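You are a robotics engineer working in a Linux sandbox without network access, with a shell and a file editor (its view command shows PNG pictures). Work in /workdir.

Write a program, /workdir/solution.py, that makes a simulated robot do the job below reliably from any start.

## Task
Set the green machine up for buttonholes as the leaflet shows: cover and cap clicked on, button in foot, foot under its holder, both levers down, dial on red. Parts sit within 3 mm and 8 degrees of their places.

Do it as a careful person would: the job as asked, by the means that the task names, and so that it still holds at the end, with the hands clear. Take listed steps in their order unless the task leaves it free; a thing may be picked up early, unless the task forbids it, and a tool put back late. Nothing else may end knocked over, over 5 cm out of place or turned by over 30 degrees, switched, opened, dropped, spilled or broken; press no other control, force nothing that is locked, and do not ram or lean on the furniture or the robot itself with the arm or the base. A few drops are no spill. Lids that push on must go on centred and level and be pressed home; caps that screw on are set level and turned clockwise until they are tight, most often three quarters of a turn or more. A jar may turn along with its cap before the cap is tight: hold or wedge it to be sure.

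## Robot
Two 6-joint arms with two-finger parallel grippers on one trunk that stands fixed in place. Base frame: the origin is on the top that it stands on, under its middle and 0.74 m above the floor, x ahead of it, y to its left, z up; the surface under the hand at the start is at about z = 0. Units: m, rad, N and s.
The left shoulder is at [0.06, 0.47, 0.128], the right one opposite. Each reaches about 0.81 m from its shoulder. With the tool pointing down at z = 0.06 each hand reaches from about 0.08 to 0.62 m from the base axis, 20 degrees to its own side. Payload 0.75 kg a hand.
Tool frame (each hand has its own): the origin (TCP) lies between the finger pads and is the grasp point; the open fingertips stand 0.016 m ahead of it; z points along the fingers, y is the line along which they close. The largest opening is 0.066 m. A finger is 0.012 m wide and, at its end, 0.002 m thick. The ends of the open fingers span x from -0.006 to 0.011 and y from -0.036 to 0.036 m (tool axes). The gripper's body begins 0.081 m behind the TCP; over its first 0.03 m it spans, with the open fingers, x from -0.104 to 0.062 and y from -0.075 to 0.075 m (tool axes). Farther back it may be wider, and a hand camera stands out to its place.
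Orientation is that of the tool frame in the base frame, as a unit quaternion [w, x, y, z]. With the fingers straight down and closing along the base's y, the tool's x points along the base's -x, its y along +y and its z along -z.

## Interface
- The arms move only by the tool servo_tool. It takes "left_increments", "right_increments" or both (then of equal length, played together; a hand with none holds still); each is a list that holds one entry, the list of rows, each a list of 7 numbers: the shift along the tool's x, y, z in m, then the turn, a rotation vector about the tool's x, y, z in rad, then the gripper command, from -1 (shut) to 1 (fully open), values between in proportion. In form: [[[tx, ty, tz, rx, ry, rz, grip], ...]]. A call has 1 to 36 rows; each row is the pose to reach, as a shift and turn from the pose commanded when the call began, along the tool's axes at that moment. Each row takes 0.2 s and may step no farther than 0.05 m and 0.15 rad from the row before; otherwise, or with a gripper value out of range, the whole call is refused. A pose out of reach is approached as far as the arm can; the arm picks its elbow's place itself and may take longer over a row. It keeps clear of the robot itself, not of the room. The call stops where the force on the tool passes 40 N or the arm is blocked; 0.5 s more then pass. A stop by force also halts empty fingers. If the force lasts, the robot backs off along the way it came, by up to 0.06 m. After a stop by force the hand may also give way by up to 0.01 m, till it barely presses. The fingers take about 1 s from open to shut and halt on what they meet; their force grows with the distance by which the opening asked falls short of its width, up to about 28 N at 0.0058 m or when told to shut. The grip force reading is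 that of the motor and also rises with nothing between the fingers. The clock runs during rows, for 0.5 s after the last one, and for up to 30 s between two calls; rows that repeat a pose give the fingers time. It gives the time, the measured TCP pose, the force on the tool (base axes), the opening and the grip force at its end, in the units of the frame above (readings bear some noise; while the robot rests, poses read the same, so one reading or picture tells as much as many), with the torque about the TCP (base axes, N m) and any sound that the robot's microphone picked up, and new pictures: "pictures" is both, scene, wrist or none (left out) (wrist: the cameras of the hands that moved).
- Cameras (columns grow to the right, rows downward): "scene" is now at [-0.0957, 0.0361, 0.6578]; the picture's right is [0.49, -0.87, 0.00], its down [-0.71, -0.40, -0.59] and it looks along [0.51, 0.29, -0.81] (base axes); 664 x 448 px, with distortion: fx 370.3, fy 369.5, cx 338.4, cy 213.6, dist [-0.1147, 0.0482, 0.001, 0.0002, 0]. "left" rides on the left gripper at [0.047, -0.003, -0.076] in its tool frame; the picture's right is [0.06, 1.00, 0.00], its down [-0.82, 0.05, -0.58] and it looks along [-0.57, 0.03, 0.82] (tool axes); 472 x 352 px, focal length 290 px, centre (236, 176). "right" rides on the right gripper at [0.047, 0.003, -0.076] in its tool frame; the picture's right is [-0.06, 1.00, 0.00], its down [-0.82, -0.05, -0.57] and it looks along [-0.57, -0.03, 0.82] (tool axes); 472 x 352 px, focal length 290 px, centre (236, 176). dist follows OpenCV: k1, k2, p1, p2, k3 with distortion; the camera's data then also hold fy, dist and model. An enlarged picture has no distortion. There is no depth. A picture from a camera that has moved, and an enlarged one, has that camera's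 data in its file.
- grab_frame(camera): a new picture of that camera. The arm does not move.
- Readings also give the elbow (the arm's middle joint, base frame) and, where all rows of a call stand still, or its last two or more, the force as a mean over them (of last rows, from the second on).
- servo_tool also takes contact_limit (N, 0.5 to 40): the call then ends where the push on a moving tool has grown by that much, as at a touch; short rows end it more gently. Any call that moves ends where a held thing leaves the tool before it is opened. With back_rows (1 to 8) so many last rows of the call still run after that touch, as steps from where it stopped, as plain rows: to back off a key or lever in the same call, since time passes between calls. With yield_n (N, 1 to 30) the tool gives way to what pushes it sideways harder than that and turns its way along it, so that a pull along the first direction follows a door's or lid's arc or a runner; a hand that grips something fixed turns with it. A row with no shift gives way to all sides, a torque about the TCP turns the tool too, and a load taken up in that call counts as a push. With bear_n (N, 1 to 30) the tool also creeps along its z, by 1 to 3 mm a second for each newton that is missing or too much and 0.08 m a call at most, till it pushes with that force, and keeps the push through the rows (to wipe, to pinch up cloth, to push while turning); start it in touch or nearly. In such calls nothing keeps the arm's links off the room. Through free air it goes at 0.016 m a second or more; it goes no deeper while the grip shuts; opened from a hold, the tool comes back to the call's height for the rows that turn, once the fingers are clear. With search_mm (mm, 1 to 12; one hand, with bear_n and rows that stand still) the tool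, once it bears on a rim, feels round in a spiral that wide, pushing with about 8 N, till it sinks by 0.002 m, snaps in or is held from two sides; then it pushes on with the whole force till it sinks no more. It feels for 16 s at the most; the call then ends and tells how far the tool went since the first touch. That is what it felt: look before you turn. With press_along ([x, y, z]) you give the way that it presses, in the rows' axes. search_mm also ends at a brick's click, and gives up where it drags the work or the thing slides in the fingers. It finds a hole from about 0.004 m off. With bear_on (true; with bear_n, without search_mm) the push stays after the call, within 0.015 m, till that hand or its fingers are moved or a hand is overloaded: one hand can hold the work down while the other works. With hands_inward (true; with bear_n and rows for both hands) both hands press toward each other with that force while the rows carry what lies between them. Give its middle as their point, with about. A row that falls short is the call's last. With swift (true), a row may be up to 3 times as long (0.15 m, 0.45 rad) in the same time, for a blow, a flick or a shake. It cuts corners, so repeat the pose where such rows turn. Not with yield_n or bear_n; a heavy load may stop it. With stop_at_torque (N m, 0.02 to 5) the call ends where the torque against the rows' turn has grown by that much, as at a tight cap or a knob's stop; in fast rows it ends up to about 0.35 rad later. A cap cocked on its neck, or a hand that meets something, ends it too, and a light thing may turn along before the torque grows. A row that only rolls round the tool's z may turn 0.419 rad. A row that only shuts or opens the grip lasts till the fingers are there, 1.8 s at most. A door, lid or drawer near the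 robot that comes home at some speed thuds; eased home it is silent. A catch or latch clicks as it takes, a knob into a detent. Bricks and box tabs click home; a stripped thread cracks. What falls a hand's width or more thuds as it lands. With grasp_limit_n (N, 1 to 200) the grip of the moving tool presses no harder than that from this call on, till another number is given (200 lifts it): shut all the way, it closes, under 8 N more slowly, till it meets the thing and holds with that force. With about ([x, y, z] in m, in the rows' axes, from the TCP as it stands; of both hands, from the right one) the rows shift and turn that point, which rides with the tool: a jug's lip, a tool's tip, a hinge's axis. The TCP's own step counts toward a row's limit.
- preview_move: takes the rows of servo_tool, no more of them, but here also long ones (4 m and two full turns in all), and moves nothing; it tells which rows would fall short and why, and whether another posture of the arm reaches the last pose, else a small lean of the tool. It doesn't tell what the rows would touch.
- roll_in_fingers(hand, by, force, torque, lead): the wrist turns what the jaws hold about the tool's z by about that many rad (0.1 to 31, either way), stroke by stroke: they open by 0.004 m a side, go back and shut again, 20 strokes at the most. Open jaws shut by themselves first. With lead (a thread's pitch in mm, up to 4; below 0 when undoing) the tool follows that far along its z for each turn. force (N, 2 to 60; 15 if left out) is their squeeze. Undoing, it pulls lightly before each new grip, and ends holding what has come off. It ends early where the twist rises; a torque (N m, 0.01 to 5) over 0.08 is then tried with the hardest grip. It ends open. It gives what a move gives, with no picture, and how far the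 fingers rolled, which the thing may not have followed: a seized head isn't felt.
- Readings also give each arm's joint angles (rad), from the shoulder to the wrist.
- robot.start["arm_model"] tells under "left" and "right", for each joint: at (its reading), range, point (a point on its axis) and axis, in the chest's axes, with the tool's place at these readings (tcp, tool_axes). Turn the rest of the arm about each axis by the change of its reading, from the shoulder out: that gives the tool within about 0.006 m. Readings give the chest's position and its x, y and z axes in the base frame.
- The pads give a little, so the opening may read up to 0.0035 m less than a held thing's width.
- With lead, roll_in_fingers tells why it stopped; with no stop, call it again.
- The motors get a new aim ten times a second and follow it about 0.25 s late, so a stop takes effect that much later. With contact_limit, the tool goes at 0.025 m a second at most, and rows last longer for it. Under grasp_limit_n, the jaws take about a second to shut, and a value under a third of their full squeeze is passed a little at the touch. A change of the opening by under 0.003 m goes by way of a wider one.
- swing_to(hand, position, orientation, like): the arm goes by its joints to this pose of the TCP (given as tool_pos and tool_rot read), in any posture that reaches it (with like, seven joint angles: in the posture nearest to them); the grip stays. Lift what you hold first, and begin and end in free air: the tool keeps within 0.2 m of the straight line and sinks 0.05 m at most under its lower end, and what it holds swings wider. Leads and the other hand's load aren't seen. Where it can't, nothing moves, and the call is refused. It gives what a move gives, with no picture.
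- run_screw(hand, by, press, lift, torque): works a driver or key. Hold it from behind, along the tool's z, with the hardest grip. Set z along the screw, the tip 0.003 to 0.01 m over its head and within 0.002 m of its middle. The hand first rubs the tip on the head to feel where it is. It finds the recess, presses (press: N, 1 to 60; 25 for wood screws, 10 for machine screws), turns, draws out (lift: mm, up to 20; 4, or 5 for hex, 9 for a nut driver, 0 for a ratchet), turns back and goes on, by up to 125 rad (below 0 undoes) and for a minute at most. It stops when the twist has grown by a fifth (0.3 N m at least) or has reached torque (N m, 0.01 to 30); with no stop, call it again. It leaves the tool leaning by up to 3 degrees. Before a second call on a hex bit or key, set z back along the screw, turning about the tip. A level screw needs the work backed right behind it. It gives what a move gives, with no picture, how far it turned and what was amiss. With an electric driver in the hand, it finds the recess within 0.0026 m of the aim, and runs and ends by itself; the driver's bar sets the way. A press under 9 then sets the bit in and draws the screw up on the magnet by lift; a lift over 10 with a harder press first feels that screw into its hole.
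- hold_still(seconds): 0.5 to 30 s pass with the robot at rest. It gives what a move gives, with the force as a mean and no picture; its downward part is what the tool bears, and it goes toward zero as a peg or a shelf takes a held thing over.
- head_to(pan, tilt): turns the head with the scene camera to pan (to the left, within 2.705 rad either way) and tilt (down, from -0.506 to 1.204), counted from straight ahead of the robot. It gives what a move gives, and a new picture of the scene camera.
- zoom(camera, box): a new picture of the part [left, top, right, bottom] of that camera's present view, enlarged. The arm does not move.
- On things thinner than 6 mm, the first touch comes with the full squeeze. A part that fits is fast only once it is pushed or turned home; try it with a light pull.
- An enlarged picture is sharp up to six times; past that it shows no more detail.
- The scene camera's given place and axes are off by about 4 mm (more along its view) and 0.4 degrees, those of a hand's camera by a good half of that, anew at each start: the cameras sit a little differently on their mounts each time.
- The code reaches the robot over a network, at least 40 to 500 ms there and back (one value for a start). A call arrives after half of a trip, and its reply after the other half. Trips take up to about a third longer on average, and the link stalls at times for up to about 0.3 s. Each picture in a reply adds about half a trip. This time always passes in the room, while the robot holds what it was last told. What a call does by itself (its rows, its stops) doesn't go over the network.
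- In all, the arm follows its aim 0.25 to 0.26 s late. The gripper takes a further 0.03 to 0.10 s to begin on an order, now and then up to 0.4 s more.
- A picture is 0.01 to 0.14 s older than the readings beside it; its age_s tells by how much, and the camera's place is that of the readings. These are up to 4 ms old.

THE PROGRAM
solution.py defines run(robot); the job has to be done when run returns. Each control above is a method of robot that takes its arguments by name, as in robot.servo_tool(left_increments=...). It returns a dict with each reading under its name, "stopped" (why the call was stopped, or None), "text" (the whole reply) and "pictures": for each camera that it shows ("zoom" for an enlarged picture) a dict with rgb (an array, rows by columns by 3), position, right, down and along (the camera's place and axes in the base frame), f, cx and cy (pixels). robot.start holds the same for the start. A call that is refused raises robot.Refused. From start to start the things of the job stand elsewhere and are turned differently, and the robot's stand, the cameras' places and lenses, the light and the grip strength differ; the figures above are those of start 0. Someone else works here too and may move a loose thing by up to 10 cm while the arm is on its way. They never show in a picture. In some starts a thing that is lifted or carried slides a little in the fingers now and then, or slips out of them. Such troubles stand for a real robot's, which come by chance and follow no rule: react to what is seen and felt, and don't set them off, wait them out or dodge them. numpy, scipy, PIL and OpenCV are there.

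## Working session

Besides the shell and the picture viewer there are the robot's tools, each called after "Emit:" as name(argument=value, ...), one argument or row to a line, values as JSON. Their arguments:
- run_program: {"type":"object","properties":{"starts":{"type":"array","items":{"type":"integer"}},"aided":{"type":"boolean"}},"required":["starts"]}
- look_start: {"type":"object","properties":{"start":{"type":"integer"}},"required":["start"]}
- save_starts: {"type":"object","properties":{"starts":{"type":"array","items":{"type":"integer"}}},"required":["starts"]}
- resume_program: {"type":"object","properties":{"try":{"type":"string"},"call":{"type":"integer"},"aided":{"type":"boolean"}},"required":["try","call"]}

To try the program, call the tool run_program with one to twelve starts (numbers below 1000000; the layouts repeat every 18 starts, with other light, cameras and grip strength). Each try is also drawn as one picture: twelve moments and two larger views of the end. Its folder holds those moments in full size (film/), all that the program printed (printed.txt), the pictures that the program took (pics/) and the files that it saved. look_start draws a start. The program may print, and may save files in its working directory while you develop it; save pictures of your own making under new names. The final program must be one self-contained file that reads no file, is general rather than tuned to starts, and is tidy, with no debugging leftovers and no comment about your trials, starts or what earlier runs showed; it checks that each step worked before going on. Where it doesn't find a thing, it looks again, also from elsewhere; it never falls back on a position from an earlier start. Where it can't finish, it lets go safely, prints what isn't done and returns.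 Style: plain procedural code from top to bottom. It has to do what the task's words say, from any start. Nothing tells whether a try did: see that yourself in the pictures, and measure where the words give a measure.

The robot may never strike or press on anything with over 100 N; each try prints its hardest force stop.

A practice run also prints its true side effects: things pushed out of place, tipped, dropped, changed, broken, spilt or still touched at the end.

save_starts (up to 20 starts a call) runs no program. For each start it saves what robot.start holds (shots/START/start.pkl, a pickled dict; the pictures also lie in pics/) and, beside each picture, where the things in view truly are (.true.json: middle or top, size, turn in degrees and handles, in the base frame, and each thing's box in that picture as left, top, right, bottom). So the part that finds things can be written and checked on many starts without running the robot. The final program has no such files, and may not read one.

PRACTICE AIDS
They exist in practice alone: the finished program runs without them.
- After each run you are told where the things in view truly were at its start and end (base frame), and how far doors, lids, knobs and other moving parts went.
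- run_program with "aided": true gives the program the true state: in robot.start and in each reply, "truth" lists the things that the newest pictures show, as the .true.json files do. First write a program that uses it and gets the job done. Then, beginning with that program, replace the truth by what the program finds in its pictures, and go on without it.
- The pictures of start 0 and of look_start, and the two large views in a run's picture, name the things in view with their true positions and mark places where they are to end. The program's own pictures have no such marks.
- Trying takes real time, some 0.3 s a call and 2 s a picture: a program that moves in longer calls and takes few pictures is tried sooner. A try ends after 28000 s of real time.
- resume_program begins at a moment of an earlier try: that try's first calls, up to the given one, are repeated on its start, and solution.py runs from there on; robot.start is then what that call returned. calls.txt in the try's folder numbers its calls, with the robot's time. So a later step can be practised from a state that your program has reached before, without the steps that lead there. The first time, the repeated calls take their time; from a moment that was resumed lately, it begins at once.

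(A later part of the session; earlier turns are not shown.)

```bash
cd /workdir/runs; grep -H "^mount" 033_*/detail.txt | cut -c1-80; grep -n "WIDEST" ../src/*.py | head -3; cat ../src/d_parts.py; awk '/== spindle/,/== reel.*attempt 1/' 033_start33/detail.txt | cut -c1-190
```

```text
033_start19/detail.txt:mount left 0.95 [-0.  -1.6 -0.7]
033_start19/detail.txt:mount right 0.96 [-2.4 -0.5 -0.2]
033_start20/detail.txt:mount left 0.97 [ 0.8 -0.6  1.1]
033_start20/detail.txt:mount right 0.97 [0.5 0.2 3.8]
033_start21/detail.txt:mount left 0.5 [0. 0. 0.]
033_start21/detail.txt:mount right 0.5 [0. 0. 0.]
033_start22/detail.txt:mount left 0.87 [-2.4  2.5 -1.5]
033_start22/detail.txt:mount right 0.9 [-2.1 -1.6 -2.7]
033_start23/detail.txt:mount left 0.97 [ 1.3 -2.2 -4.7]
033_start23/detail.txt:mount right 0.99 [-0.6  0.5  0.9]
033_start24/detail.txt:mount left 0.5 [0. 0. 0.]
033_start24/detail.txt:mount right 0.5 [0. 0. 0.]
033_start26/detail.txt:mount left 0.5 [0. 0. 0.]
033_start26/detail.txt:mount right 0.5 [0. 0. 0.]
033_start27/detail.txt:mount left 0.94 [ 2.2 -0.7  1.3]
033_start27/detail.txt:mount right 0.98 [ 1.1 -0.4  1.4]
033_start28/detail.txt:mount left 0.5 [0. 0. 0.]
033_start28/detail.txt:mount right 0.5 [0. 0. 0.]
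033_start32/detail.txt:mount left 0.97 [ 3.  -1.1 -0.2]
033_start32/detail.txt:mount right 0.96 [-0.5  1.4  1.1]
033_start33/detail.txt:mount left 0.5 [0. 0. 0.]
033_start33/detail.txt:mount right 0.5 [0. 0. 0.]
033_start7/detail.txt:mount left 0.5 [0. 0. 0.]
033_start7/detail.txt:mount right 0.5 [0. 0. 0.]
../src/g_bulk.py:7:WIDEST = 0.066
../src/h_move.py:242:    arms[hand]['grip'] = float(np.clip(2 * gap / WIDEST - 1, -1, 1))
../src/i_look.py:44:        arm.update(aim=arm['q'], seen_at=arm['q'], grip=min(1.0, 2 * arm['gap'] / WIDEST - 1), mount=MOUNT[hand], mount_met=0.5)


# ---------------------------------------------------------------- the loose things
# Each has its origin under its middle and is turned as it sits on the machine, whose front faces -x.

def opposite(tone):
    return tuple(-c for c in tone)


def around(count, distance, height, first=0):
    return [(distance * np.cos(a), distance * np.sin(a), height) for a in first * DEG + np.arange(count) * 2 * np.pi / count]


def foot_edges():
    edges = [rectangle((-65.3, -10.5, 9), (-49.1, 10.5, 9), ANY, 1.5, 1.2),
             circle((49.5, 0, 6.8), 10.4, span=(-48, 48)), circle((49.5, 0, 6.8), 10.4, span=(132, 228)),
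             rectangle((-4, 10.5, 9), (0, 15, 9), step=1.5), rectangle((14, 10.5, 9), (18, 15, 9), step=1.5),
             line((-34.7, -2.5, 5), (-34.7, 2.5, 5), X, Z, LIGHT), line((-33.3, -2.5, 5), (-33.3, 2.5, 5), -X, Z, LIGHT)]
    for x, half, z, inside, face in ((65.5, 10, 6.8, -X, Z), (33.6, 10, 6.8, X, Z), (65.5, 10, 0, -X, X), (-65.3, 10, 0, X, -X),
                                     (13.7, 7, 2.9, X, Z), (-24.3, 7, 1.1, -X, Z), (-43.4, 7, 1.1, X, Z)):
        edges.append(line((x, -half, z), (x, half, z), inside, face))
    for side in (Y, -Y):
        for x0, x1, y, z, inside, face in ((-63, 64, 10.5, 0, -side, side), (-46, 31, 10.5, 4.45, -side, Z),
                                           (-46, 31, 7.5, 4.45, side, Z), (-22, 13, 7.5, 0, side, -side),
                                           (34, 42, 10.5, 6.8, -side, Z), (57, 65, 10.5, 6.8, -side, Z)):
            edges.append(line((x0, y * side[1], z), (x1, y * side[1], z), inside, face, step=3.5))
    return edges


SHAPES = {
    'basket': model([circle((0, 0, 14), 17.25), circle((0, 0, 14), 12.2), circle((0, 0, 12.6), 10.7),
                     circle((0, 0, 0.5), 17.5, DARK, 'out'), limbs((0, 0), 1, 13, 17.5, DARK),
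                     circle((0, -20.2, 5.3), 1.9, LIGHT), rectangle((-3.5, -22.8, 5.3), (3.5, -15, 5.3), step=1)],
                    [box((-3.5, 3.5), (-22.8, -17), (0, 5.3))], [drum(17.5, 0, 14)]),
    'bobbin': model([circle((0, 0, 12), 10), circle((0, 0, 12), 3.15, DARK), circle((0, 0, 0), 10, ANY, 'out'),
                     limbs((0, 0), 1.5, 10.5, 9.4, RED, 1.5)] + [circle(c, 1.95, RED, n=8) for c in around(6, 6.73, 12, 30)],
                    drums=[drum(10, 0, 12)]),
    'cover': model([rectangle((-21.7, -32.6, 2.5), (21.7, 32.6, 2.5), ANY, 1),
                    rectangle((-19.1, -13.1, 11), (-13.4, 13.1, 11), ANY, 1, 1.5),
                    line((-19.1, -13, 2.5), (-19.1, 13, 2.5), X, -X), line((-13.4, -13, 2.5), (-13.4, 13, 2.5), -X, X)],
                   [box((-19.1, -13.4), (-13.1, 13.1), (0, 11)), box((-21.7, 21.7), (-32.6, 32.6), (1.3, 2.5))]),
    'cam': model([circle((0, 0, 15), 17.7), circle((0, 0, 15), 5.4, DARK, span=(-125, 125)), circle((0, 0, 5), 17.7, ANY, 'out'),
                  line((-3.3, -3.5, 15), (-3.3, 3.5, 15), X, Z, DARK, 1),
                  rectangle((-13.55, -7.95, 15), (-7.6, 7.95, 15), LABEL, 0.3, 1.5),
                  rectangle((-11.3, -5.65, 15), (-9.9, 5.65, 15), opposite(LABEL), 0.1, 2)]
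                 + [circle((0, 0, 5), radius, YELLOW, span=(a + middle - 7, a + middle + 7), n=3)
                    for a in range(0, 360, 40) for radius, middle in ((24, 0), (21.6, 20))],
                 drums=[drum(17.7, 0, 15), drum(24, 0, 5)]),
    'spindle': model([circle((0, 0, 20.6), 13), circle((0, 0, 12.5), 13, ANY, 'out'), limbs((0, 0), 13, 20, 13, ANY, 1.5),
                      limbs((0, 0), 24, 88, 2.7), circle((0, 0, 90), 1.8), limbs((0, 0), 1, 11, 3.8, ANY, 1.5)],
                     drums=[drum(13, 12.5, 20.6), drum(2.7, 20, 90), drum(3.8, 0, 13)]),
    'felt': model([circle((0, 0, 4), 14), circle((0, 0, 4), 3.5, DARK), circle((0, 0, 0), 14, ANY, 'out')],
                  drums=[drum(14, 0, 4)]),
    'reel': model([circle((0, 0, 54), 14.95), circle((0, 0, 54), 12.8, RED), circle((0, 0, 54), 5.4, opposite(RED)),
                   circle((0, 0, 52.9), 3.45, DARK), limbs((0, 0), 4, 50, 14.6, RED), circle((0, 0, 0), 15, ANY, 'out'),
                   circle((0, 0, 2.2), 14.6, ANY, 'out')], drums=[drum(15, 0, 54)]),
    'cap': model([circle((0, 0, 2.8), 14.1), circle((0, 0, 0), 14.1, ANY, 'out'), circle((0, 0, 15), 7.5),
                  circle((0, 0, 15), 3, DARK), limbs((0, 0), 4, 14, 8.1, ANY, 1.5)],
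                 drums=[drum(8.1, 0, 15), drum(14.1, 0, 2.8)]),
    'foot': model(foot_edges(), [box((-65.5, -49), (-10.5, 10.5), (0, 9)), box((-49, 34), (7.5, 10.5), (0, 4.5)),
                                 box((-49, 34), (-10.5, -7.5), (0, 4.5)), box((33.6, 39), (-10.5, 10.5), (0, 6.8)),
                                 box((60, 65.5), (-10.5, 10.5), (0, 6.8)), box((13.7, 65.5), (-10.5, 10.5), (0, 2.9)),
                                 box((-4, 0), (10.5, 15), (0, 9)), box((14, 18), (10.5, 15), (0, 9))]),
    'button': model([circle((0, 0, 3), 9.95, BLUE), circle((0, 0, 5), 8)]
                    + [circle(c, 0.9, DARK, n=6) for c in around(4, 3.1, 4, 45)], drums=[drum(10, 0, 4.5)]),
    'rest': model([rectangle((-22, -90, 5.6), (22, 90, 5.6), DARK, 2, 5), rectangle((-14.5, 47.5, 20), (14.5, 76, 20), ANY, 1),
                   circle((0, 62, 20), 4.3, DARK)],
                  [box((-22, 22), (-90, 90), (0, 5.6)), box((-14.5, 14.5), (47.5, 76), (0, 20)),
                   box((-16.2, 16.2), (-4.5, 4.5), (0, 14)), box((-16.2, 16.2), (-66.8, -57.8), (0, 14))]),
}
== spindle call 211 attempt 0
  #40 sight spindle 0.77 tool [ 0.1 -0.7  2. ] 0.3 at [526.1  39.1   0. ] 0 truth [526.4  38.1] z0 yaw-88 tilt0
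  #41 sight spindle 0.77 tool [ 0.1  0.  -0.4] 0.1 at [525.7  39.4   0. ] 0 truth [526.4  38.1] z0 yaw-88 tilt0
  #42 feel 0.67 gap 4.3 d [ 0.7 -0.2  0.2] [ 0.3  0.1 -0. ] at [528.8  39.2  34.1] yaw0 tilt1.0 truth [529.4  38.1] z34 yaw-88 tilt1
  took spindle ('left', False) lean 30
  #43 feel 0.71 gap 4.3 d [ 0.2 -0.3 -0.2] [ 0.1  0.2 -0. ] at [189.7 -27.3  25.4] yaw-0 tilt0.7 truth [190.4 -29.9] z25 yaw-88 tilt1
  over [190.5 -31.7   6.3] tilt 0.0
  down [189.9 -30.1   0.3] tilt 0.3
  release [189.9 -30.1   0.3] tilt 0.3
  #44 sight spindle 0.74 tool [-0.1  0.  -0.3] 0.1 at [190.5 -28.9   0. ] 0 truth [191.4 -29.9] z0 yaw-88 tilt0
  #45 sight spindle 0.90 tool [-0.3 -0.6 -2. ] 0.2 at [190.3 -30.1   0. ] 0 truth [191.4 -29.9] z0 yaw-88 tilt0
  #46 sight spindle 0.65 tool [0.2 0.1 0.3] 0.1 at [190.2 -30.2   0. ] 0 truth [191.4 -29.9] z0 yaw-88 tilt0
  #47 feel 0.59 gap 24.5 d [ 0.8  0.2 -0.4] [-0.1  0.3  0. ] at [189.  -29.   34.7] yaw-0 tilt0.3 truth [189.4 -28.9] z34 yaw-88 tilt0
  took spindle ('right', True) lean -25
  #48 feel 0.53 gap 24.5 d [-23.    2.7  36.1] [-0.6 -2.3 -0.1] at [ 310.1 -184.5  214. ] yaw105 tilt2.6 truth [ 314.4 -177.9] z253 yaw19 tilt3
  #48 sight machine 0.81 tool [-1.3  1.  -1.2] 0.3 
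  #49 feel 0.52 gap 24.5 d [0.4 0.2 0.1] [-0.1  0.3 -0. ] at [ 350.7 -159.9  241.5] yaw105 tilt0.5 truth [ 353.4 -157.9] z282 yaw18 tilt1
  #49 sight machine 0.86 tool [-0.1 -0.2  0.2] 0.0 
  over [-0.6 -1.  14.7] tilt 0.0
  down [1.2 0.  1.5] tilt 1.9
  release [-1.3  2.8 -2.2] tilt 0.3
    ! 538.6 heard: thud
  #50 sight machine 0.77 tool [-0.   0.2  0.3] 0.2 
  #50 seat spindle mets [0.77, 0.55, 0.31] [-0.3  2.5 -0.1] [-2.4 -0.6 -0. ] seat [ 351.  -159.9  224. ] truth [ 378.4 -348.9] z-15 yaw13 tilt99
== felt call 272 attempt 0
  #51 sight rest 0.52 tool [ 0.4 -1.  -1.3] 0.2 at [379.1 296.8   0. ] 17 truth [382.4 297.1] z0 yaw17 tilt0
  #51 sight felt 0.78 tool [-0.1 -0.5 -0.1] 0.1 at [380.  296.2  14. ] 0 truth [382.4 297.1] z14 yaw17 tilt0
  #52 sight rest 0.54 tool [-0.6  0.1  0.4] 0.5 at [379.5 297.6   0. ] 17 truth [382.4 297.1] z0 yaw17 tilt0
  #52 sight felt 0.77 tool [ 0.2 -0.1 -0. ] 0.0 at [379.  296.7  14. ] 0 truth [382.4 297.1] z14 yaw17 tilt0
  #53 feel 0.74 gap 26.6 d [ 0.  0. -0.] [-0.  -0.1 -0. ] at [378.3 296.7  45.7] yaw-0 tilt0.7 truth [381.4 298.1] z46 yaw16 tilt1
  took felt ('left', False) lean -12
  #54 feel 0.62 gap 26.6 d [-0.8 -0.2  1.1] [0.  0.6 0. ] at [191.  -29.5  27.7] yaw120 tilt0.7 truth [191.4 -28.9] z29 yaw132 tilt1
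  over [191.5 -29.5   4.3] tilt 0.2
  down [190.9 -27.5   0.1] tilt 0.4
  release [190.9 -27.5   0.1] tilt 0.4
  #55 sight rest 0.00 tool [0. 0. 0.] 0.0 at [379.5 297.6   0. ] 17 truth [382.4 297.1] z0 yaw17 tilt0
  #55 sight felt 0.76 tool [-0.  -0.9  2.6] 0.4 at [193.1 -27.5   0. ] 120 truth [192.4 -25.9] z0 yaw132 tilt0
  #56 sight rest 0.00 tool [0. 0. 0.] 0.0 at [379.5 297.6   0. ] 17 truth [382.4 297.1] z0 yaw17 tilt0
  #56 sight felt 0.78 tool [ 1.2 -0.5  2.2] 0.3 at [192.3 -26.2   0. ] 120 truth [192.4 -25.9] z0 yaw132 tilt0
  #57 sight rest 0.00 tool [0. 0. 0.] 0.0 at [379.5 297.6   0. ] 17 truth [382.4 297.1] z0 yaw17 tilt0
  #57 sight felt 0.76 tool [ 0.1 -0.   0.2] 0.0 at [192.2 -26.    0. ] 120 truth [192.4 -25.9] z0 yaw132 tilt0
  #58 feel 0.68 gap 26.6 d [0.1 0.6 0.4] [-0.  0. -0.] at [191.  -26.7  28.7] yaw120 tilt0.2 truth [192.4 -26.9] z29 yaw132 tilt1
  took felt ('right', True) lean -25
  #59 feel 0.68 gap 26.6 d [0.  0.1 0.1] [-0.  0. -0.] at [ 312.6 -177.4  333.9] yaw-149 tilt0.1 truth [ 311.4 -176.9] z336 yaw-138 tilt1
  #59 sight machine 0.58 tool [-0.6  1.3 -0.4] 0.3 
  #60 feel 0.75 gap 26.6 d [-0. -0.  0.] [-0.  0. -0.] at [ 349.7 -156.1  316.8] yaw-149 tilt0.3 truth [ 349.4 -156.9] z319 yaw-138 tilt1
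  #60 sight machine 0.73 tool [ 0.3 -0.1 -0.6] 0.1 
  over [-0.9 -0.7 72.7] tilt 0.5
  down [ 1.7  2.8 62.5] tilt 1.0
  release [ 1.4 -0.6 -2.9] tilt 0.0
  #61 sight machine 0.58 tool [0.2 0.1 0.7] 0.2 
  #61 seat felt mets [0.58, 0.5, 0.53] [-0.9  1.6  0.1] [-0.  -0.1 -0. ] seat [ 351.  -159.9  244.6] truth [ 354.4 -161.9] z236 yaw-139 tilt0
== reel call 343 attempt 0
  #62 sight reel 0.66 tool [-1.  -2.6  0.5] 0.3 at [ 65.7 341.7   0. ] 0 truth [ 65.4 342.1] z0 yaw-159 tilt0
  #63 sight reel 0.75 tool [ 0.1  0.1 -0.1] 0.1 at [ 65.7 341.5   0. ] 0 truth [ 65.4 342.1] z0 yaw-159 tilt0
  #64 feel 0.83 gap 28.4 d [ 0.4 -0.  -0.2] [0.  0.5 0. ] at [ 65.4 343.4  29.5] yaw0 tilt0.7 truth [ 64.4 344.1] z29 yaw-159 tilt1
  took reel ('left', False) lean -38
  #65 feel 0.89 gap 28.4 d [-0.6  0.1  0.3] [ 0.  -0.4  0. ] at [193.  -29.8  32.4] yaw150 tilt0.6 truth [194.4 -25.9] z31 yaw-9 tilt1
  over [190.1 -29.7   5.4] tilt 0.3
  down [189.9 -28.7   1.1] tilt 0.5
  release [189.9 -28.7   1.1] tilt 0.5
  #66 sight reel 0.76 tool [0.2 0.1 0.2] 0.0 at [190.  -29.2   0. ] 150 truth [191.4 -24.9] z0 yaw-9 tilt0
  #67 sight reel 0.85 tool [ 0.  -1.2 -0.2] 0.2 at [189.9 -26.4   0. ] 150 truth [191.4 -24.9] z0 yaw-9 tilt0
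  #68 sight reel 0.85 tool [0.  0.  0.3] 0.0 at [190.  -26.4   0. ] 150 truth [191.4 -24.9] z0 yaw-9 tilt0
  #69 feel 0.87 gap 28.8 d [-0.6  0.5  0.6] [0.2 0.2 0. ] at [190.3 -27.4  29. ] yaw150 tilt0.3 truth [191.4 -25.9] z30 yaw-9 tilt0
  took reel ('right', True) lean -25
  #70 feel 0.83 gap 28.8 d [ 0.1 -0.   0. ] [-0.   0.1 -0. ] at [ 314.4 -177.1  334.5] yaw-150 tilt0.5 truth [ 313.4 -176.9] z337 yaw51 tilt0
  #70 sight machine 0.63 tool [-0.4  2.6 -2.4] 0.5 
  #71 feel 0.85 gap 28.8 d [-0.  -0.   0.1] [-0.  0. -0.] at [ 349.7 -157.9  318.7] yaw-150 tilt0.2 truth [ 349.4 -160.9] z324 yaw52 tilt0
  #71 sight machine 0.68 tool [ 0.2 -0.6  0. ] 0.1 
  over [-1.3 -1.9 68.5] tilt 0.6
  down [ 0.8  1.3 54.1] tilt 2.7
  release [-1.  -1.2 -4.9] tilt 0.4
  #72 sight machine 0.68 tool [-0.   0.4  0.8] 0.1 
  #72 seat reel mets [0.68, 0.4, 0.82] [  5.5   2.2 -11.3] [ 2.1 -5.1  0. ] seat [ 351.  -159.9  248.6] truth [ 350.4 -161.9] z240 yaw51 tilt0
PRINT the reel does not sit right and is put on anew
  #73 sight machine 0.68 tool [-0.1  0.   0.1] 0.0 
  #73 seat reel mets [0.68, 0.84, 0.85] [-0.1 -0.1 -0.3] [ 0.  -0.1  0. ] seat [ 347.4 -164.5  237.3] truth [ 350.4 -161.9] z240 yaw51 tilt0
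  #74 feel 0.73 gap 28.8 d [-0.1  1.   0.5] [0.3 0.1 0. ] at [ 347.7 -167.2  333.5] yaw-150 tilt5.2 truth [ 350.4 -165.9] z336 yaw51 tilt0
  #75 feel 0.80 gap 28.8 d [-0.6  0.   0.8] [ 0.  -0.1  0. ] at [ 316.3 -180.3  331.9] yaw-150 tilt0.2 truth [ 317.4 -180.9] z335 yaw51 tilt6
  #75 sight machine 0.61 tool [ 0.2 -0.2  0.1] 0.1 
  #76 feel 0.76 gap 28.8 d [ 0.5 -0.1 -0.6] [0.  0.2 0. ] at [ 351.2 -158.9  317.8] yaw-150 tilt0.2 truth [ 352.4 -158.9] z320 yaw51 tilt6
  #76 sight machine 0.73 tool [-0.  -0.4 -0. ] 0.1 
  over [-1.  -1.9 69.3] tilt 0.2
  down [ 4.2  4.4 52.5] tilt 2.1
  release [ 0.1  0.2 -2.9] tilt 0.2
  #77 sight machine 0.69 tool [0.1 0.6 0.8] 0.2 
  #77 seat reel mets [0.69, 0.42, 0.66] [ 3.   1.5 -7.1] [-0.1 -8.2  0.1] seat [ 351.  -159.9  248.6] truth [ 356.4 -159.9] z240 yaw52 tilt0
PRINT the reel does not sit right and is put on anew
  #78 sight machine 0.67 tool [-0.3 -0.4  0. ] 0.1 
  #78 seat reel mets [0.67, 0.72, 0.83] [-0.  -0.  -1.3] [ 0.2 -0.5  0.1] seat [ 349.1 -162.7  241.5] truth [ 356.4 -159.9] z240 yaw52 tilt0
  #79 feel 0.72 gap 28.8 d [-0.5  0.5  4.6] [0.1 1.5 0. ] at [ 349.3 -166.3  321.2] yaw-150 tilt7.8 truth [ 355.4 -164.9] z324 yaw51 tilt1
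  #80 feel 0.83 gap 28.8 d [0.2 0.  0. ] [0.  0.2 0. ] at [ 315.6 -177.9  333. ] yaw-149 tilt0.3 truth [ 317.4 -177.9] z335 yaw52 tilt7
  #80 sight machine 0.66 tool [ 0.3 -0.3  0. ] 0.1 
  #81 feel 0.81 gap 28.8 d [-0. -0.  0.] [-0. -0. -0.] at [ 350.9 -159.8  317.9] yaw-149 tilt0.3 truth [ 353.4 -159.9] z320 yaw52 tilt7
  #81 sight machine 0.73 tool [ 0.1 -0.3 -0.1] 0.1 
  over [-1.1 -1.  68.5] tilt 0.2
  down [ 0.9  2.3 54.8] tilt 2.2
  release [ 1.  -1.7 -3.3] tilt 0.5
  #82 sight machine 0.71 tool [0.1 0.2 0.9] 0.2 
  #82 seat reel mets [0.71, 0.18, 0.25] None seat [ 351.  -159.9  248.6] truth [ 371.4 -124.9] z230 yaw50 tilt90
  #83 sight machine 0.73 tool [-0.1 -0.   0.1] 0.0 
  #83 seat reel mets [0.73, 0.13, 0.25] None seat [ 351.  -159.9  248.6] truth [ 371.4 -124.9] z230 yaw50 tilt90
PRINT reel: the reel is not where it was
== reel call 482 attempt 1
```

```bash
cd /workdir/runs; for p in spindle felt reel cap cam basket bobbin foot button; do echo "$p: $(grep -h "seat $p" 028*/detail.txt 030*/detail.txt 033*/detail.txt | sed -E 's/.*mets \[([^]]*)\].*/\1/' | awk -F', ' '{printf "%s ", ($1=="" ? "" : (NF>2? $(NF-1)"/"$NF : $NF))}')"; done; echo; for s in 27 32 24; do awk '/== cover/,/== cam/' 033_start$s/detail.txt | tail -n +2 | grep -A22 -m1 "took cover ('left', True" | cut -c1-170; echo; done; awk '/== dial/,/== dial.*attempt 1/' 033_start26/detail.txt | cut -c1-150
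```

```text
spindle: 0.87 0.79 0.81 0.87 0.83 0.8 0.81 0.78 0.78 0.82 0.84 0.82 0.78 0.84 0.74 0.86 0.79 0.84 0.75 0.82 0.73 0.74 0.87 0.88 0.87 0.89 0.7 0.75 0.86 0.55/0.31 0.55/0.51 0.4/0.43 
felt: 0.81 0.78 0.78 0.77 0.78 0.73 0.78 0.53/0.79 0.76 0.74 0.66 0.7 0.78 0.73 0.81 0.68 0.74 0.77 0.65 0.72 0.8 0.51/0.77 0.78 0.78 0.76 0.75 0.61/0.8 0.75 0.83 0.5/0.53 
reel: 0.82 0.77 0.81 0.77 0.7 0.72 0.8 0.65 0.77 0.74 0.65 0.72 0.73 0.68 0.73 0.73 0.8 0.72 0.7 0.73 0.57/0.68 0.78 0.79 0.73 0.78 0.73 0.74 0.82 0.4/0.82 0.84/0.85 0.42/0.66 0.72/0.83 0.18/0.25 0.13/0.25 
cap: 0.75 0.76 0.66 0.76 0.65 0.74 0.81 0.58/0.61 0.75 0.72 0.71 0.75 0.75 0.67 0.74 0.68 0.71 0.77 0.61/0.68 0.64 0.76 0.79 0.7 0.67 0.8 0.72 0.69 
cam: 0.76 0.88 0.7 0.82 0.76 0.8 0.82 0.83 0.82 0.92 0.75 0.77 0.81 0.82 0.79 0.78 0.75 0.77 0.76 0.77 0.72 0.75 0.79 0.8 0.82 0.79 0.92 0.87 0.82 0.82 0.78 0.7 
basket: 0.83 0.79 0.78 0.82 0.79 0.81 0.83 0.83 0.81 0.78 0.82 0.8 0.81 0.82 0.8 0.81 0.81 0.81 0.8 0.76 0.77 0.83 0.79 0.84 0.83 0.8 0.83 0.83 0.8 0.83 0.84 0.68 0.8 0.77 0.82 
bobbin: 0.91 0.86 0.63 0.79 0.68 0.95 0.87 0.76 0.89 0.76 0.71 0.73 0.96 0.93 0.78 0.9 0.91 0.89 0.71 0.73 0.77 0.89 0.72 0.85 0.93 0.78 0.98 0.91 0.81 0.9 0.93 0.71 0.75 0.7 
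foot: 0.69 0.73 0.67 0.72 0.69 0.72 0.66 0.7 0.73 0.68 0.66 0.77 0.81 0.83 0.77 0.81 0.77 0.75 0.73 0.76 0.74 0.79 0.74 0.82 0.78 0.75 0.74 
button: 0.77/0.73 0.81/0.75 0.78/0.68 0.66 0.77/0.72 0.82/0.67 0.76/0.78 0.79/0.67 0.6/0.65 0.85/0.64 0.78/0.75 0.78/0.7 0.76/0.75 0.73/0.71 0.87/0.71 0.76/0.71 0.77/0.63 0.75/0.64 0.8/0.7 0.76/0.69 0.82/0.71 0.78/0.64 0.78/0.69 0.71/0.68 0.84 0.78/0.68 

  took cover ('left', True) lean -35
  #25 feel 0.83 gap 27.0 d [-0.   0.   0.1] [-0.   0.2  0.1] at [274.6  32.2  94.7] yaw-0 tilt0.1 truth [275.6  30. ] z96 yaw0 tilt0
  #25 sight machine 0.77 tool [ 1.1 -1.8  0.6] 0.3 
  #26 feel 0.82 gap 27.0 d [-0.2  0.  -0.2] [0.  0.9 0. ] at [302.   33.1  74.6] yaw-0 tilt1.1 truth [302.6  32. ] z75 yaw0 tilt0
  #26 sight machine 0.78 tool [-0.1 -0.4  0. ] 0.1 
  over [ 0.4 -0.   6.7] tilt 0.2
  down [2.7 0.6 0.7] tilt 0.8
  release [2.7 0.6 0.7] tilt 0.8
  #27 sight machine 0.84 tool [ 0.   0.1 -0. ] 0.1 
  #27 seat cover mets [0.84, 0.81] [-2.9 -0.1 -0. ] [-0.1  0.6  0.3] seat [301.4  32.1  69.8] truth [304.6  32. ] z70 yaw1 tilt3
PRINT the cover does not sit right and is put on anew
  #28 sight machine 0.84 tool [ 0.2 -0.1  0.2] 0.1 
  #28 seat cover mets [0.84, 0.82, 0.82] [5.4 0.1 0.3] [-0.5  0.3  0.2] seat [298.5  32.   69.8] truth [304.6  32. ] z70 yaw1 tilt3
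  #29 feel 0.75 gap 27.0 d [0.9 0.  0.6] [-0.1  0.8  0.2] at [305.4  30.   87.7] yaw0 tilt0.8 truth [304.6  30. ] z87 yaw0 tilt3
  #30 feel 0.74 gap 27.0 d [ 0. -0. -0.] [ 0. -0. -0.] at [275.3  32.3  93. ] yaw-0 tilt0.3 truth [274.6  32. ] z92 yaw0 tilt4
  #30 sight machine 0.81 tool [ 0.2  0.3 -0.2] 0.0 
  #31 feel 0.74 gap 27.0 d [-0.1  0.   0.1] [-0.   0.1  0. ] at [301.5  30.3  77.5] yaw-0 tilt0.6 truth [300.6  30. ] z77 yaw0 tilt4
  #31 sight machine 0.84 tool [-0.3  0.2 -0.2] 0.0 
  over [-0.2 -0.9  5.5] tilt 0.3
  down [1.2 0.1 0.4] tilt 0.6
  release [1.2 0.1 0.4] tilt 0.6
  #32 sight machine 0.77 tool [ 0.  -0.2  0.3] 0.1 
  #32 seat cover mets [0.77, 0.86] [ 0.3 -0.1 -0. ] [ 0.   1.3 -0.3] seat [301.4  32.1  69.8] truth [301.6  32. ] z71 yaw0 tilt0

  took cover ('left', True) lean -35
  #29 feel 0.78 gap 26.9 d [ 0. -0.  0.] [0.  0.3 0.1] at [278.2  29.9  92.3] yaw1 tilt0.2 truth [278.5  28.1] z92 yaw0 tilt0
  #29 sight machine 0.73 tool [ 0.8 -0.9 -0.9] 0.1 
  #30 feel 0.82 gap 26.9 d [-0.1  0.   0.3] [ 0.1 -0.  -0.2] at [304.7  31.9  74. ] yaw1 tilt0.3 truth [304.5  31.1] z75 yaw0 tilt1
  #30 sight machine 0.79 tool [-0.  -0.1  0. ] 0.0 
  over [0.4 0.2 5.5] tilt 0.1
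  down [ 0.5  3.  -0. ] tilt 1.1
  release [ 0.5  3.  -0. ] tilt 1.1
  #31 sight machine 0.73 tool [-0.3 -0.   0. ] 0.2 
  #31 seat cover mets [0.73, 0.81] [ 0.6  2.3 -0.2] [ 0.2  0.7 -1.2] seat [305.3  31.2  69.8] truth [305.5  34.1] z70 yaw0 tilt2
PRINT the cover does not sit right and is put on anew
  #32 sight machine 0.73 tool [0.1 0.1 0.1] 0.1 
  #32 seat cover mets [0.73, 0.8, 0.84] [ 0.1  0.1 -0. ] [0.2 0.3 0. ] seat [305.8  33.5  69.6] truth [305.5  34.1] z70 yaw0 tilt2
  #33 feel 0.76 gap 26.9 d [ 0.2 -0.  -0.6] [-0.3  0.3  0.4] at [305.5  31.8  91.3] yaw-1 tilt0.3 truth [305.5  31.1] z91 yaw-1 tilt2
  #34 feel 0.70 gap 26.9 d [ 0.1 -0.   0. ] [-0.   0.2  0.1] at [280.   32.1  92.5] yaw1 tilt0.3 truth [279.5  31.1] z92 yaw0 tilt3
  #34 sight machine 0.77 tool [ 0.2 -0.2  0. ] 0.1 
  #35 feel 0.75 gap 26.9 d [-0.1 -0.  -0. ] [-0.  -0.2 -0.1] at [305.3  30.7  75.7] yaw1 tilt0.3 truth [304.5  30.1] z76 yaw1 tilt2
  #35 sight machine 0.81 tool [ 0.1  0.2 -0.2] 0.1 
  over [ 0.1 -0.3  5.8] tilt 0.2
  down [0.8 0.2 0.4] tilt 0.4
  release [0.8 0.2 0.4] tilt 0.4
  #36 sight machine 0.76 tool [-0.3  0.   0.2] 0.0 
  #36 seat cover mets [0.76, 0.9] [ 0.3 -0.2 -0.2] [0.2 0.9 0.3] seat [305.3  31.2  69.8] truth [305.5  31.1] z71 yaw0 tilt0

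  took cover ('left', True) lean -35
  #19 feel 0.60 gap 26.9 d [ 0.  -0.4  0.1] [ 0.4 -1.5 -0.3] at [274.1  35.7  89.9] yaw1 tilt1.8 truth [273.2  33.8] z86 yaw0 tilt5
  #19 sight machine 0.75 tool [-0.2 -0.8 -1.1] 0.2 
  #20 feel 0.75 gap 26.9 d [-4.   0.7 -0.6] [-0.3 -0.9 -0.1] at [296.5  34.   73.8] yaw-0 tilt0.9 truth [299.2  33.8] z74 yaw-1 tilt3
  #20 sight machine 0.85 tool [-0.4  0.3 -0.1] 0.0 
  over [-0.4 -0.2  5.9] tilt 0.3
  down [-0.6 -0.9  1.2] tilt 0.4
  release [-0.6 -0.9  1.2] tilt 0.4
  #21 sight machine 0.76 tool [ 0.1 -0.3 -0.1] 0.1 
  #21 seat cover mets [0.76, 0.85] [ 2.7 -0.3  0.4] [-0.1 -1.2 -0.6] seat [301.   34.9  69.8] truth [303.2  33.8] z71 yaw-1 tilt1
PRINT the cover does not sit right and is put on anew
  #22 sight machine 0.76 tool [ 0.1  0.  -0.4] 0.1 
  #22 seat cover mets [0.76, 0.82, 0.85] [ 0.4 -0.  -0.5] [-0.3 -0.1 -0.1] seat [303.7  34.6  70.2] truth [303.2  33.8] z71 yaw-1 tilt1
  #23 feel 0.73 gap 26.9 d [ 0.1 -0.   0.5] [ 0.2  0.8 -0.4] at [304.8  35.6  89.9] yaw-0 tilt2.5 truth [304.2  34.8] z90 yaw0 tilt4
  #24 feel 0.84 gap 26.9 d [ 0. -0.  0.] [ 0.   0.2 -0. ] at [277.3  34.9  92.8] yaw0 tilt0.3 truth [277.2  34.8] z94 yaw0 tilt2
  #24 sight machine 0.82 tool [0.4 0.2 0.6] 0.1 
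  #25 feel 0.76 gap 26.9 d [-0.  -0.  -0.2] [-0.  -0.3  0. ] at [301.   34.2  76.3] yaw0 tilt0.5 truth [300.2  33.8] z77 yaw0 tilt1
  #25 sight machine 0.75 tool [-0.3  0.2 -0.1] 0.0 
  over [-0.2 -0.5  6.3] tilt 0.5
  down [-0.2  0.7  0.4] tilt 0.8
  release [-0.2  0.7  0.4] tilt 0.8
  #26 sight machine 0.76 tool [-0.1 -0.2  0.3] 0.1 
  #26 seat cover mets [0.76, 0.91] [ 0.1 -0.1  0. ] [-0.1 -0.  -0.3] seat [301.   34.9  69.8] truth [301.2  34.8] z71 yaw0 tilt0

== dial call 670 attempt 0
  #105 sight machine 0.54 tool [-1.  -3.2 -4.7] 1.4 
  #105 control dial None truth -60.0
    ! 1385.1 heard: click, click, click
  #106 sight machine 0.47 tool [0. 0. 0.] 0.0 
  #106 control dial None truth 60.0
  #107 sight machine 0.62 tool [-2.6  1.4  1.1] 0.4 
  #107 control dial 0.998 truth 60.0
  #108 sight machine 0.51 tool [-2.  -0.6  0.2] 0.9 
  #108 control dial None truth 60.0
  #109 sight machine 0.50 tool [0. 0. 0.] 0.0 
  #109 control dial None truth 60.0
    ! 1445.5 right hand out of reach, approached as far as the arm can: row 1 (row 1: the arm can't take that pose from this posture; short by 0.0 m a
  #110 sight machine 0.53 tool [-0.2 -0.4 -0.2] 0.2 
  #110 control dial None truth 60.0
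PRINT dial: the dial did not reach its end
== dial call 707 attempt 1
== dial call 739 attempt 2
  #117 sight machine 0.90 tool [ 6.4 -2.4  5.4] 1.0 
  #118 sight machine 0.60 tool [-1.6 -0.9 -0.8] 1.0 
  #119 sight machine 0.61 tool [ 1.7  2.  -2.5] 0.6 
  #120 sight machine 0.71 tool [-2.8 -2.4  2.6] 0.4 
  #121 sight machine 0.49 tool [0. 0. 0.] 0.0 
  #121 control dial None truth 59.8
  #122 sight machine 0.50 tool [0. 0. 0.] 0.0 
  #122 control dial None truth 59.5
  #123 sight machine 0.50 tool [0. 0. 0.] 0.0 
  #123 control dial None truth 59.5
  #124 sight machine 0.51 tool [-4.1 -0.4 -6.5] 2.1 
  #124 control dial None truth 59.5
  #125 sight machine 0.51 tool [ 0.  -0.  -0.1] 0.0 
  #125 control dial None truth 59.5
    ! 1629.6 right hand out of reach, approached as far as the arm can: row 1 (row 1: the arm can't take that pose from this posture; short by 0.0 m a
  #126 sight machine 0.49 tool [0. 0. 0.] 0.0 
  #126 control dial None truth 59.5
PRINT dial: the dial did not reach its end
== dial call 785 attempt 3
  #127 sight machine 0.50 tool [-0.   0.1  0.1] 0.0 
  #127 control dial None truth 59.5
  #128 sight machine 0.52 tool [-0.1  0.  -0.1] 0.0 
  #128 control dial None truth 59.6
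  #129 sight machine 0.50 tool [ 0. -0.  0.] 0.0 
  #129 control dial None truth 59.6
    ! 1674.6 right hand out of reach, approached as far as the arm can: row 1 (row 1: the arm can't take that pose from this posture; short by 0.0 m a
  #130 sight machine 0.50 tool [-0.   0.1 -0.1] 0.0 
  #130 control dial None truth 59.8
  #131 sight machine 0.52 tool [ 0.1 -0.  -0. ] 0.0 
  #131 control dial None truth 59.8
  #132 sight machine 0.50 tool [ 0.  -0.2  0. ] 0.1 
  #132 control dial None truth 59.8
PRINT dial: the dial did not reach its end
== dial call 818 attempt 4
  #133 sight machine 0.50 tool [0. 0. 0.] 0.0 
  #133 control dial None truth 59.8
  #134 sight machine 0.51 tool [-0.  0.  0.] 0.0 
  #134 control dial None truth 59.4
  #135 sight machine 0.51 tool [0.  0.1 0.1] 0.0 
  #135 control dial None truth 59.4
  #136 sight machine 0.51 tool [-0.  -0.  -0.1] 0.0 
  #136 control dial None truth 59.4
  #137 sight machine 0.52 tool [-0.1 -0.1 -0. ] 0.0 
  #137 control dial None truth 59.4
    ! 1762.0 right hand out of reach, approached as far as the arm can: row 1 (row 1: the arm can't take that pose from this posture; short by 0.0 m a
  #138 sight machine 0.52 tool [0.  0.  0.1] 0.0 
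  #138 control dial None truth 59.5
PRINT dial: the dial did not reach its end
== dial call 852 attempt 5
  #139 sight machine 0.51 tool [ 0.1 -0.1 -0.1] 0.0 
  #139 control dial None truth 59.5
    ! 1784.0 right hand out of reach, approached as far as the arm can: row 1 (row 1: the arm can't take that pose from this posture; short by 0.0 m a
  #140 sight machine 0.50 tool [ 0.1 -0.1 -0. ] 0.0 
  #140 control dial None truth 60.0
  #141 sight machine 0.50 tool [0. 0. 0.] 0.0 
  #141 control dial None truth 60.0
  #142 sight machine 0.51 tool [-0.   0.2  0.1] 0.1 
  #142 control dial None truth 59.7
  #143 sight machine 0.51 tool [-0.   0.  -0.1] 0.0 
  #143 control dial None truth 59.7
    ! 1824.9 right hand out of reach, approached as far as the arm can: row 1 (row 1: the arm can't take that pose from this posture; short by 0.0 m a
  #144 sight machine 0.52 tool [-0.1 -0.1 -0.1] 0.0 
  #144 control dial None truth 59.4
PRINT dial: the dial did not reach its end
== dial call 884 attempt 6
  #145 sight machine 0.50 tool [ 0.  -0.  -0.1] 0.0 
  #145 control dial None truth 59.4
  #146 sight machine 0.51 tool [-0.1  0.1  0.2] 0.0 
  #146 control dial None truth 60.0
  #147 sight machine 0.53 tool [ 0.1 -0.1  0.2] 0.1 
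  #147 control dial None truth 60.0
  #148 sight machine 0.52 tool [ 0.   0.1 -0.2] 0.0 
  #148 control dial None truth 59.4
  #149 sight machine 0.51 tool [-0.1  0.1  0.1] 0.0 
  #149 control dial None truth 59.4
  #150 sight machine 0.50 tool [0. 0. 0.] 0.0 
  #150 control dial None truth 59.4
PRINT dial: the dial did not reach its end
PRINT Stopped: the step with the dial kept failing. Not done: dial.
```

```bash
cd /workdir/runs; awk '/== spindle/,/== felt/' 033_start32/detail.txt | cut -c1-170; awk '/== cap/,/== cap.*attempt 3/' 033_start32/detail.txt | cut -c1-170; cat ../src/g_bulk.py
```

```text
== spindle call 276 attempt 0
  #49 sight spindle 0.72 tool [ 0.4  0.4 -0.1] 0.1 at [289.6 225.5   0. ] 0 truth [290.5 225.1] z0 yaw114 tilt0
  #50 sight spindle 0.67 tool [ 0.   0.2 -0.3] 0.1 at [289.2 225.5   0. ] 0 truth [290.5 225.1] z0 yaw114 tilt0
  #51 feel 0.76 gap 24.5 d [0.  0.  0.4] [-0.1 -0.2 -0. ] at [288.3 225.2  31.2] yaw0 tilt0.9 truth [288.5 225.1] z32 yaw114 tilt1
  took spindle ('left', False) lean -12
  #52 feel 0.78 gap 24.5 d [-0.3  0.1 -0.1] [-0.1 -0.2 -0. ] at [189.7 -30.1  29.1] yaw60 tilt0.3 truth [189.5 -29.9] z29 yaw174 tilt0
  over [191.1 -29.5   4.5] tilt 0.4
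  down [190.9 -27.8   0.5] tilt 0.6
  release [190.9 -27.8   0.5] tilt 0.6
  #53 sight spindle 0.67 tool [ 0.1  0.5 -0.7] 0.2 at [191.4 -27.6   0. ] 60 truth [191.5 -27.9] z0 yaw174 tilt0
  #54 sight spindle 0.92 tool [-1.4 -0.   0.5] 0.3 at [192.9 -28.8   0. ] 60 truth [191.5 -27.9] z0 yaw174 tilt0
  #55 sight spindle 0.59 tool [0.3 0.2 0.1] 0.1 at [192.7 -28.9   0. ] 60 truth [191.5 -27.9] z0 yaw174 tilt0
  #56 feel 0.63 gap 24.5 d [ 0.1 -0.1 -0.4] [-0.1  0.2  0. ] at [192.7 -26.3  33.3] yaw60 tilt0.6 truth [191.5 -25.9] z32 yaw174 tilt1
  took spindle ('right', True) lean -25
  #57 feel 0.80 gap 24.5 d [-0.3  0.2  0.2] [ 0.1 -1.  -0. ] at [ 332.7 -192.9  257.4] yaw-149 tilt1.2 truth [ 330.5 -193.9] z256 yaw-35 tilt1
  #57 sight machine 0.89 tool [-0.6 -1.2 -0.9] 0.3 
  #58 feel 0.60 gap 24.5 d [ 0.3 -0.1 -0.2] [0.1 0.9 0. ] at [ 353.2 -157.6  237.9] yaw-150 tilt0.7 truth [ 350.5 -158.9] z237 yaw-36 tilt1
  #58 sight machine 0.00 tool [0. 0. 0.] 0.0 
  over [-0.5 -0.6 15.2] tilt 0.4
  down [ 1.7  1.4 11.8] tilt 0.7
  stirred [1.  0.9 8.2] tilt 0.6
  #59 feel 0.57 gap 24.5 d [-1.2 -0.5 -0.5] [ 1.8 -3.6  0.2] at [ 353.9 -158.9  239.2] yaw-149 tilt4.0 truth [ 354.5 -156.9] z237 yaw-37 tilt4
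  #59 sight machine 0.00 tool [0. 0. 0.] 0.0 
  over [-0.5 -0.6 22.8] tilt 0.6
  down [ 3.6  4.  12.5] tilt 0.4
  stirred [0.1 0.2 7.8] tilt 0.4
  #60 feel 0.55 gap 24.5 d [ 0.1 -0.  -0.1] [ 0. -0.  0.] at [ 355.1 -157.9  241.5] yaw-150 tilt0.5 truth [ 352.5 -157.9] z241 yaw-38 tilt2
  #60 sight machine 0.00 tool [0. 0. 0.] 0.0 
  over [-1.  -1.3 15.2] tilt 0.2
  down [ 2.8  1.3 12.7] tilt 0.2
  stirred [0.4 0.2 7.7] tilt 0.3
  #61 feel 0.59 gap 24.5 d [-0.1 -0.1 -0.3] [ 0.2 -0.7  0. ] at [ 354.3 -158.   237.2] yaw-150 tilt0.9 truth [ 352.5 -156.9] z236 yaw-38 tilt2
  #61 sight machine 0.00 tool [0. 0. 0.] 0.0 
  over [-0.2 -0.2 16.1] tilt 0.2
  down [ 1.9  2.2 12.4] tilt 0.3
  stirred [-0.1 -0.1  8.5] tilt 0.5
PRINT spindle: the spindle did not go on
== spindle call 375 attempt 1
  #62 feel 0.51 gap 24.2 d [-1.3  0.1  3. ] [-0.5  1.2 -0.1] at [ 353.2 -157.3  257.4] yaw-150 tilt1.4 truth [ 349.5 -158.9] z255 yaw-42 tilt3
  #63 feel 0.62 gap 24.2 d [-0.2  0.1  1.9] [-0.4  0.6 -0.1] at [253.6 181.7  26.6] yaw-150 tilt0.9 truth [253.5 183.1] z26 yaw-42 tilt2
  over [250.3 178.9   1.6] tilt 0.5
  down [251.  180.4   1.6] tilt 0.1
  release [251.  180.4   1.6] tilt 0.1
  #64 sight spindle 0.89 tool [0.1 0.1 0. ] 0.2 at [251.7 179.    0. ] -150 truth [252.5 180.1] z0 yaw-42 tilt0
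  #65 sight spindle 0.70 tool [-0.4 -1.3  0.2] 0.2 at [251.7 180.1   0. ] -150 truth [252.5 180.1] z0 yaw-42 tilt0
  #66 sight spindle 0.75 tool [ 0.1  0.2 -0.2] 0.1 at [251.5 180.5   0. ] -150 truth [252.5 180.1] z0 yaw-42 tilt0
  #67 feel 0.75 gap 24.2 d [-0.  -0.1  0.4] [-0.1  0.1 -0. ] at [251.3 179.9  31.7] yaw-150 tilt1.0 truth [252.5 180.1] z32 yaw-42 tilt1
  took spindle ('left', False) lean -12
  #68 feel 0.66 gap 24.2 d [-0.1  0.1 -0.1] [-0.2  0.1 -0. ] at [191.4 -30.5  30.2] yaw-0 tilt0.5 truth [191.5 -29.9] z28 yaw108 tilt0
  over [189.6 -31.2   4.6] tilt 0.2
  down [190.2 -31.3   2.5] tilt 0.1
  release [190.2 -31.3   2.5] tilt 0.1
  #69 sight spindle 0.75 tool [-0.  -0.3  0.3] 0.2 at [191.8 -31.5   0. ] -0 truth [191.5 -29.9] z0 yaw108 tilt0
  #70 sight spindle 0.91 tool [-1.   0.6  0.2] 0.1 at [193. -32.   0.] -0 truth [191.5 -29.9] z0 yaw108 tilt0
  #71 sight spindle 0.57 tool [-0.1  0.3  0.2] 0.1 at [192.9 -31.9   0. ] -0 truth [191.5 -29.9] z0 yaw108 tilt0
  #72 feel 0.56 gap 24.2 d [ 0.3  0.1 -0.5] [-0.5  0.1 -0.1] at [192.6 -30.7  30.8] yaw-1 tilt0.8 truth [192.5 -28.9] z31 yaw108 tilt1
  took spindle ('right', True) lean -25
  #73 feel 0.76 gap 24.2 d [-0.3 -0.   0.5] [ 0.7 -0.6  0.1] at [ 342.4 -194.7  258.8] yaw151 tilt0.7 truth [ 341.5 -195.9] z258 yaw-100 tilt0
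  #73 sight machine 0.92 tool [ 0.7 -1.  -0.3] 0.2 
  #74 feel 0.65 gap 24.2 d [-0.  -0.1  0.1] [0.  0.1 0. ] at [ 353.8 -159.   237. ] yaw151 tilt0.3 truth [ 351.5 -159.9] z236 yaw-101 tilt0
  #74 sight machine 0.00 tool [0. 0. 0.] 0.0 
  over [ 0.3 -0.3 14.3] tilt 0.3
  down [ 1.6  1.  12. ] tilt 0.8
  stirred [ 0.9 -0.3  5.7] tilt 0.7
  release [ 0.9 -0.2  1.3] tilt 0.7
  #75 sight machine 0.00 tool [0. 0. 0.] 0.0 
  #75 seat spindle mets [0.86] [-0.7 -0.5  0.5] [-0.3  0.1 -0.2] seat [ 354.3 -158.3  224. ] truth [ 352.5 -158.9] z224 yaw-100 tilt0
== felt call 462 attempt 0
== cap call 596 attempt 0
PRINT cap: no room to take the cap
== cap call 603 attempt 1
PRINT cap: no room to take the cap
== cap call 608 attempt 2
  #100 sight machine 0.99 tool [-2.3  0.8  0.1] 1.0 
  #101 sight machine 0.74 tool [ 1.3 -0.2 -0.1] 0.3 
  #102 sight machine 0.47 tool [0. 0. 0.] 0.0 
  #103 sight machine 0.82 tool [-1.2 -0.9 -0.9] 0.9 
  #104 sight machine 0.62 tool [ 1.1  1.7 -2.4] 0.9 
PRINT cap: no room to take the cap
== cap call 630 attempt 3
== cap call 635 attempt 4
PRINT cap: no room to take the cap
== cap call 640 attempt 5
PRINT cap: no room to take the cap
== cap call 645 attempt 6
PRINT cap: no room to take the cap
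PRINT Stopped: the step with the cap kept failing. Not done: cap, foot, lifter, button, trip, dial.


# ---------------------------------------------------------------- the robot's bulk
# It is made of balls: rows of centre and radius.

TIP = np.array([3.5, 0, 16]) * MM
WIDEST = 0.066


def finger_section(depth, gap, side):
    """A finger's least and greatest x and y, that many mm from its tip."""
    inner, outer = gap / MM / 2 + 0.098 * depth, gap / MM / 2 + min(2.8 + 0.39 * depth, 23)
    return (-1.3 - 0.36 * min(depth, 50), 8.3 + 0.21 * depth + 0.45 * np.clip(depth - 32, 0, 28)), (side * inner, side * outer)


def fingers(gap):
    """The fingers' edges as the hand's camera sees them, and their hulls."""
    edges, hulls = [], []
    for side in (1, -1):
        ((back, front), (inner, outer)), (x, y) = finger_section(0, gap, side), finger_section(30, gap, side)
        edges += [line((front, outer, 16), (x[1], y[1], -14), -X, ANY, DARK, 2), line((back, inner, 16), (x[0], y[0], -14), side * Y, ANY, DARK, 2),
                  line((back, inner, 16), (front, inner, 16), side * Y, ANY, DARK, 0.8)]
        hulls.append(np.array([(x, y, 16 - d) for d in (0, 32) for x in finger_section(d, gap, side)[0]
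                               for y in finger_section(d, gap, side)[1]] + [(-22, inner + side * 6, -46)]) * MM)
        hulls.append(np.array([(x, inner + side * y, z) for x, z in ((15, -16), (-14, -16), (-22, -50), (31, -44), (28, -62))
                               for y in (-z * 0.098 + 1, 15)]) * MM)
        hulls.append(np.array([(x, inner + side * y, z) for x, z in ((20, -44), (-22, -44), (28, -62)) for y in (15, 60)]) * MM)
    return {**model(edges), 'hulls': hulls}


def box_balls(low, high, radius):
    """Small balls along a box's edges and over its faces."""
    low, high = low + 0.7 * radius, np.maximum(high - 0.7 * radius, low + 0.7 * radius)
    steps = [np.linspace(a, b, int(np.ceil((b - a) / (2.2 * radius))) + 1) for a, b in zip(low, high)]
    points = np.array(np.meshgrid(*steps)).reshape(3, -1).T
    points = points[((points == low) | (points == high)).any(1)]
    return np.column_stack([points, np.full(len(points), radius)])


def finger_balls(gap):
    rows = []
    for side in (1, -1):
        for depth in (1.4, 3.5, 6.5, 10, 14, 19, 25, 32, 40, 50, 62, 74):
            (back, front), (inner, outer) = finger_section(depth, gap, side)
            radius = abs(outer - inner) / 2
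            rows += [(x, (inner + outer) / 2, 16 - depth, radius) for x in np.linspace(back + 0.8 * radius, front - 0.8 * radius, 4)]
    return np.array(rows) * MM


def part_balls(name):
    """Balls that stand for a held part."""
    rows = [box_balls(low, high, np.clip((high - low).min() / 1.4, 1.5 * MM, 3 * MM)) for low, high in SHAPES[name]['boxes']]
    for x, y, radius, low, high in SHAPES[name]['drums']:
        size = min(radius, (high - low) / 2, 4 * MM)
        heights = np.linspace(low + size, high - size, int((high - low) / size / 2) + 1)
        rows.append([(x + a, y + b, z, size) for z in heights for a, b, _ in around(12 if radius > size else 1, radius - size, 0)])
    return np.vstack(rows)


BODY = np.vstack([box_balls(*b, radius * MM) for b, radius in (
    (box((-14, 30), (-75, 75), (-92, -64)), 8), (box((-25, 28), (-30, 30), (-135, -90)), 10), (box((28, 62), (-9, 9), (-111, -76)), 6),
    (box((-108, -55), (-23, 23), (-138, -95)), 7), (box((-55, -25), (-15, 15), (-138, -115)), 8))]
    + [[(0, 0, -z * MM, 0.037) for z in (150, 175, 200)]])


# The robot itself keeps these balls of the hand off the middle of the arm's base.
GUARD = np.array([(0, 33, -35, 146), (0, -33, -35, 146), (0, 43, -99, 160), (0, -43, -99, 160), (-66, 0, -103, 134),
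                  (-121, 46, -130, 97), (-121, -46, -130, 97)]) * MM


def moved_balls(T, balls):
    return np.column_stack([apply(T, balls[:, :3]), balls[:, 3:]])


def arm_balls(hand, q):
    """The upper arm and the forearm."""
    frames = links(hand, q)
    shoulder, elbow, wrist = (frames[k][:3, 3] for k in (1, 2, 4))
    points = np.vstack([np.linspace(shoulder, elbow, 7)[2:], np.linspace(elbow, wrist, 10)[1:]])
    return np.column_stack([points, np.r_[np.full(4, 0.055), 0.06, 0.05, 0.05, np.full(7, 0.036)]])


def distances(shape, points):
    """How far each point, given in the shape's frame, lies outside it."""
    out = np.full(len(points), 1.0)
    for low, high in shape['boxes']:
        d = np.maximum(low - points, points - high)
        out = np.minimum(out, np.sqrt((np.maximum(d, 0) ** 2).sum(1)) + np.minimum(d.max(1), 0))
    for x, y, radius, low, high in shape['drums']:
        a, b = np.hypot(points[:, 0] - x, points[:, 1] - y) - radius, np.maximum(low - points[:, 2], points[:, 2] - high)
        out = np.minimum(out, np.hypot(np.maximum(a, 0), np.maximum(b, 0)) + np.minimum(np.maximum(a, b), 0))
    return out


def room_for(balls, obstacles, table=0.0):
    """How far each ball is from the table and from the obstacles (pairs of shape and pose), up to 0.05 m."""
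    room = np.minimum(balls[:, 2] - balls[:, 3] - table, 0.05)
    for shape, T in obstacles:
        if 'bounds' not in shape:
            points = np.vstack(corners(shape))
            shape['bounds'] = points.min(0), points.max(0)
        points = (balls[:, :3] - T[:3, 3]) @ T[:3, :3]
        near = np.maximum(shape['bounds'][0] - points, points - shape['bounds'][1]).max(1) < balls[:, 3] + room
        if near.any():
            room[near] = np.minimum(room[near], distances(shape, points[near]) - balls[near, 3])
    return room


# The robot's own stands; the walls, and the space to the right of the machine, which holds other people's things.
SHAPES['stands'] = model([np.zeros((0, 16))], [box((-150, 0), (435, 505), (0, 70)), box((-150, 0), (-505, -435), (0, 70))],
                         [drum(r, 0, top, (60, y)) for y in (470, -470) for r, top in ((104, 12), (68, 85), (50, 160))]
                         + [drum(48, 0, 45), drum(28, 0, 700)])
SHAPES['others'] = model([np.zeros((0, 16))], [box((-190, 30), (-430, -245), (0, 20)), box((-55, 220), (-670, -280), (0, 110)),
                                               box((165, 500), (-730, -210), (0, 290)), box((390, 500), (-900, 900), (0, 900)),
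                                               box((-900, 500), (-900, -735), (0, 900))])
```

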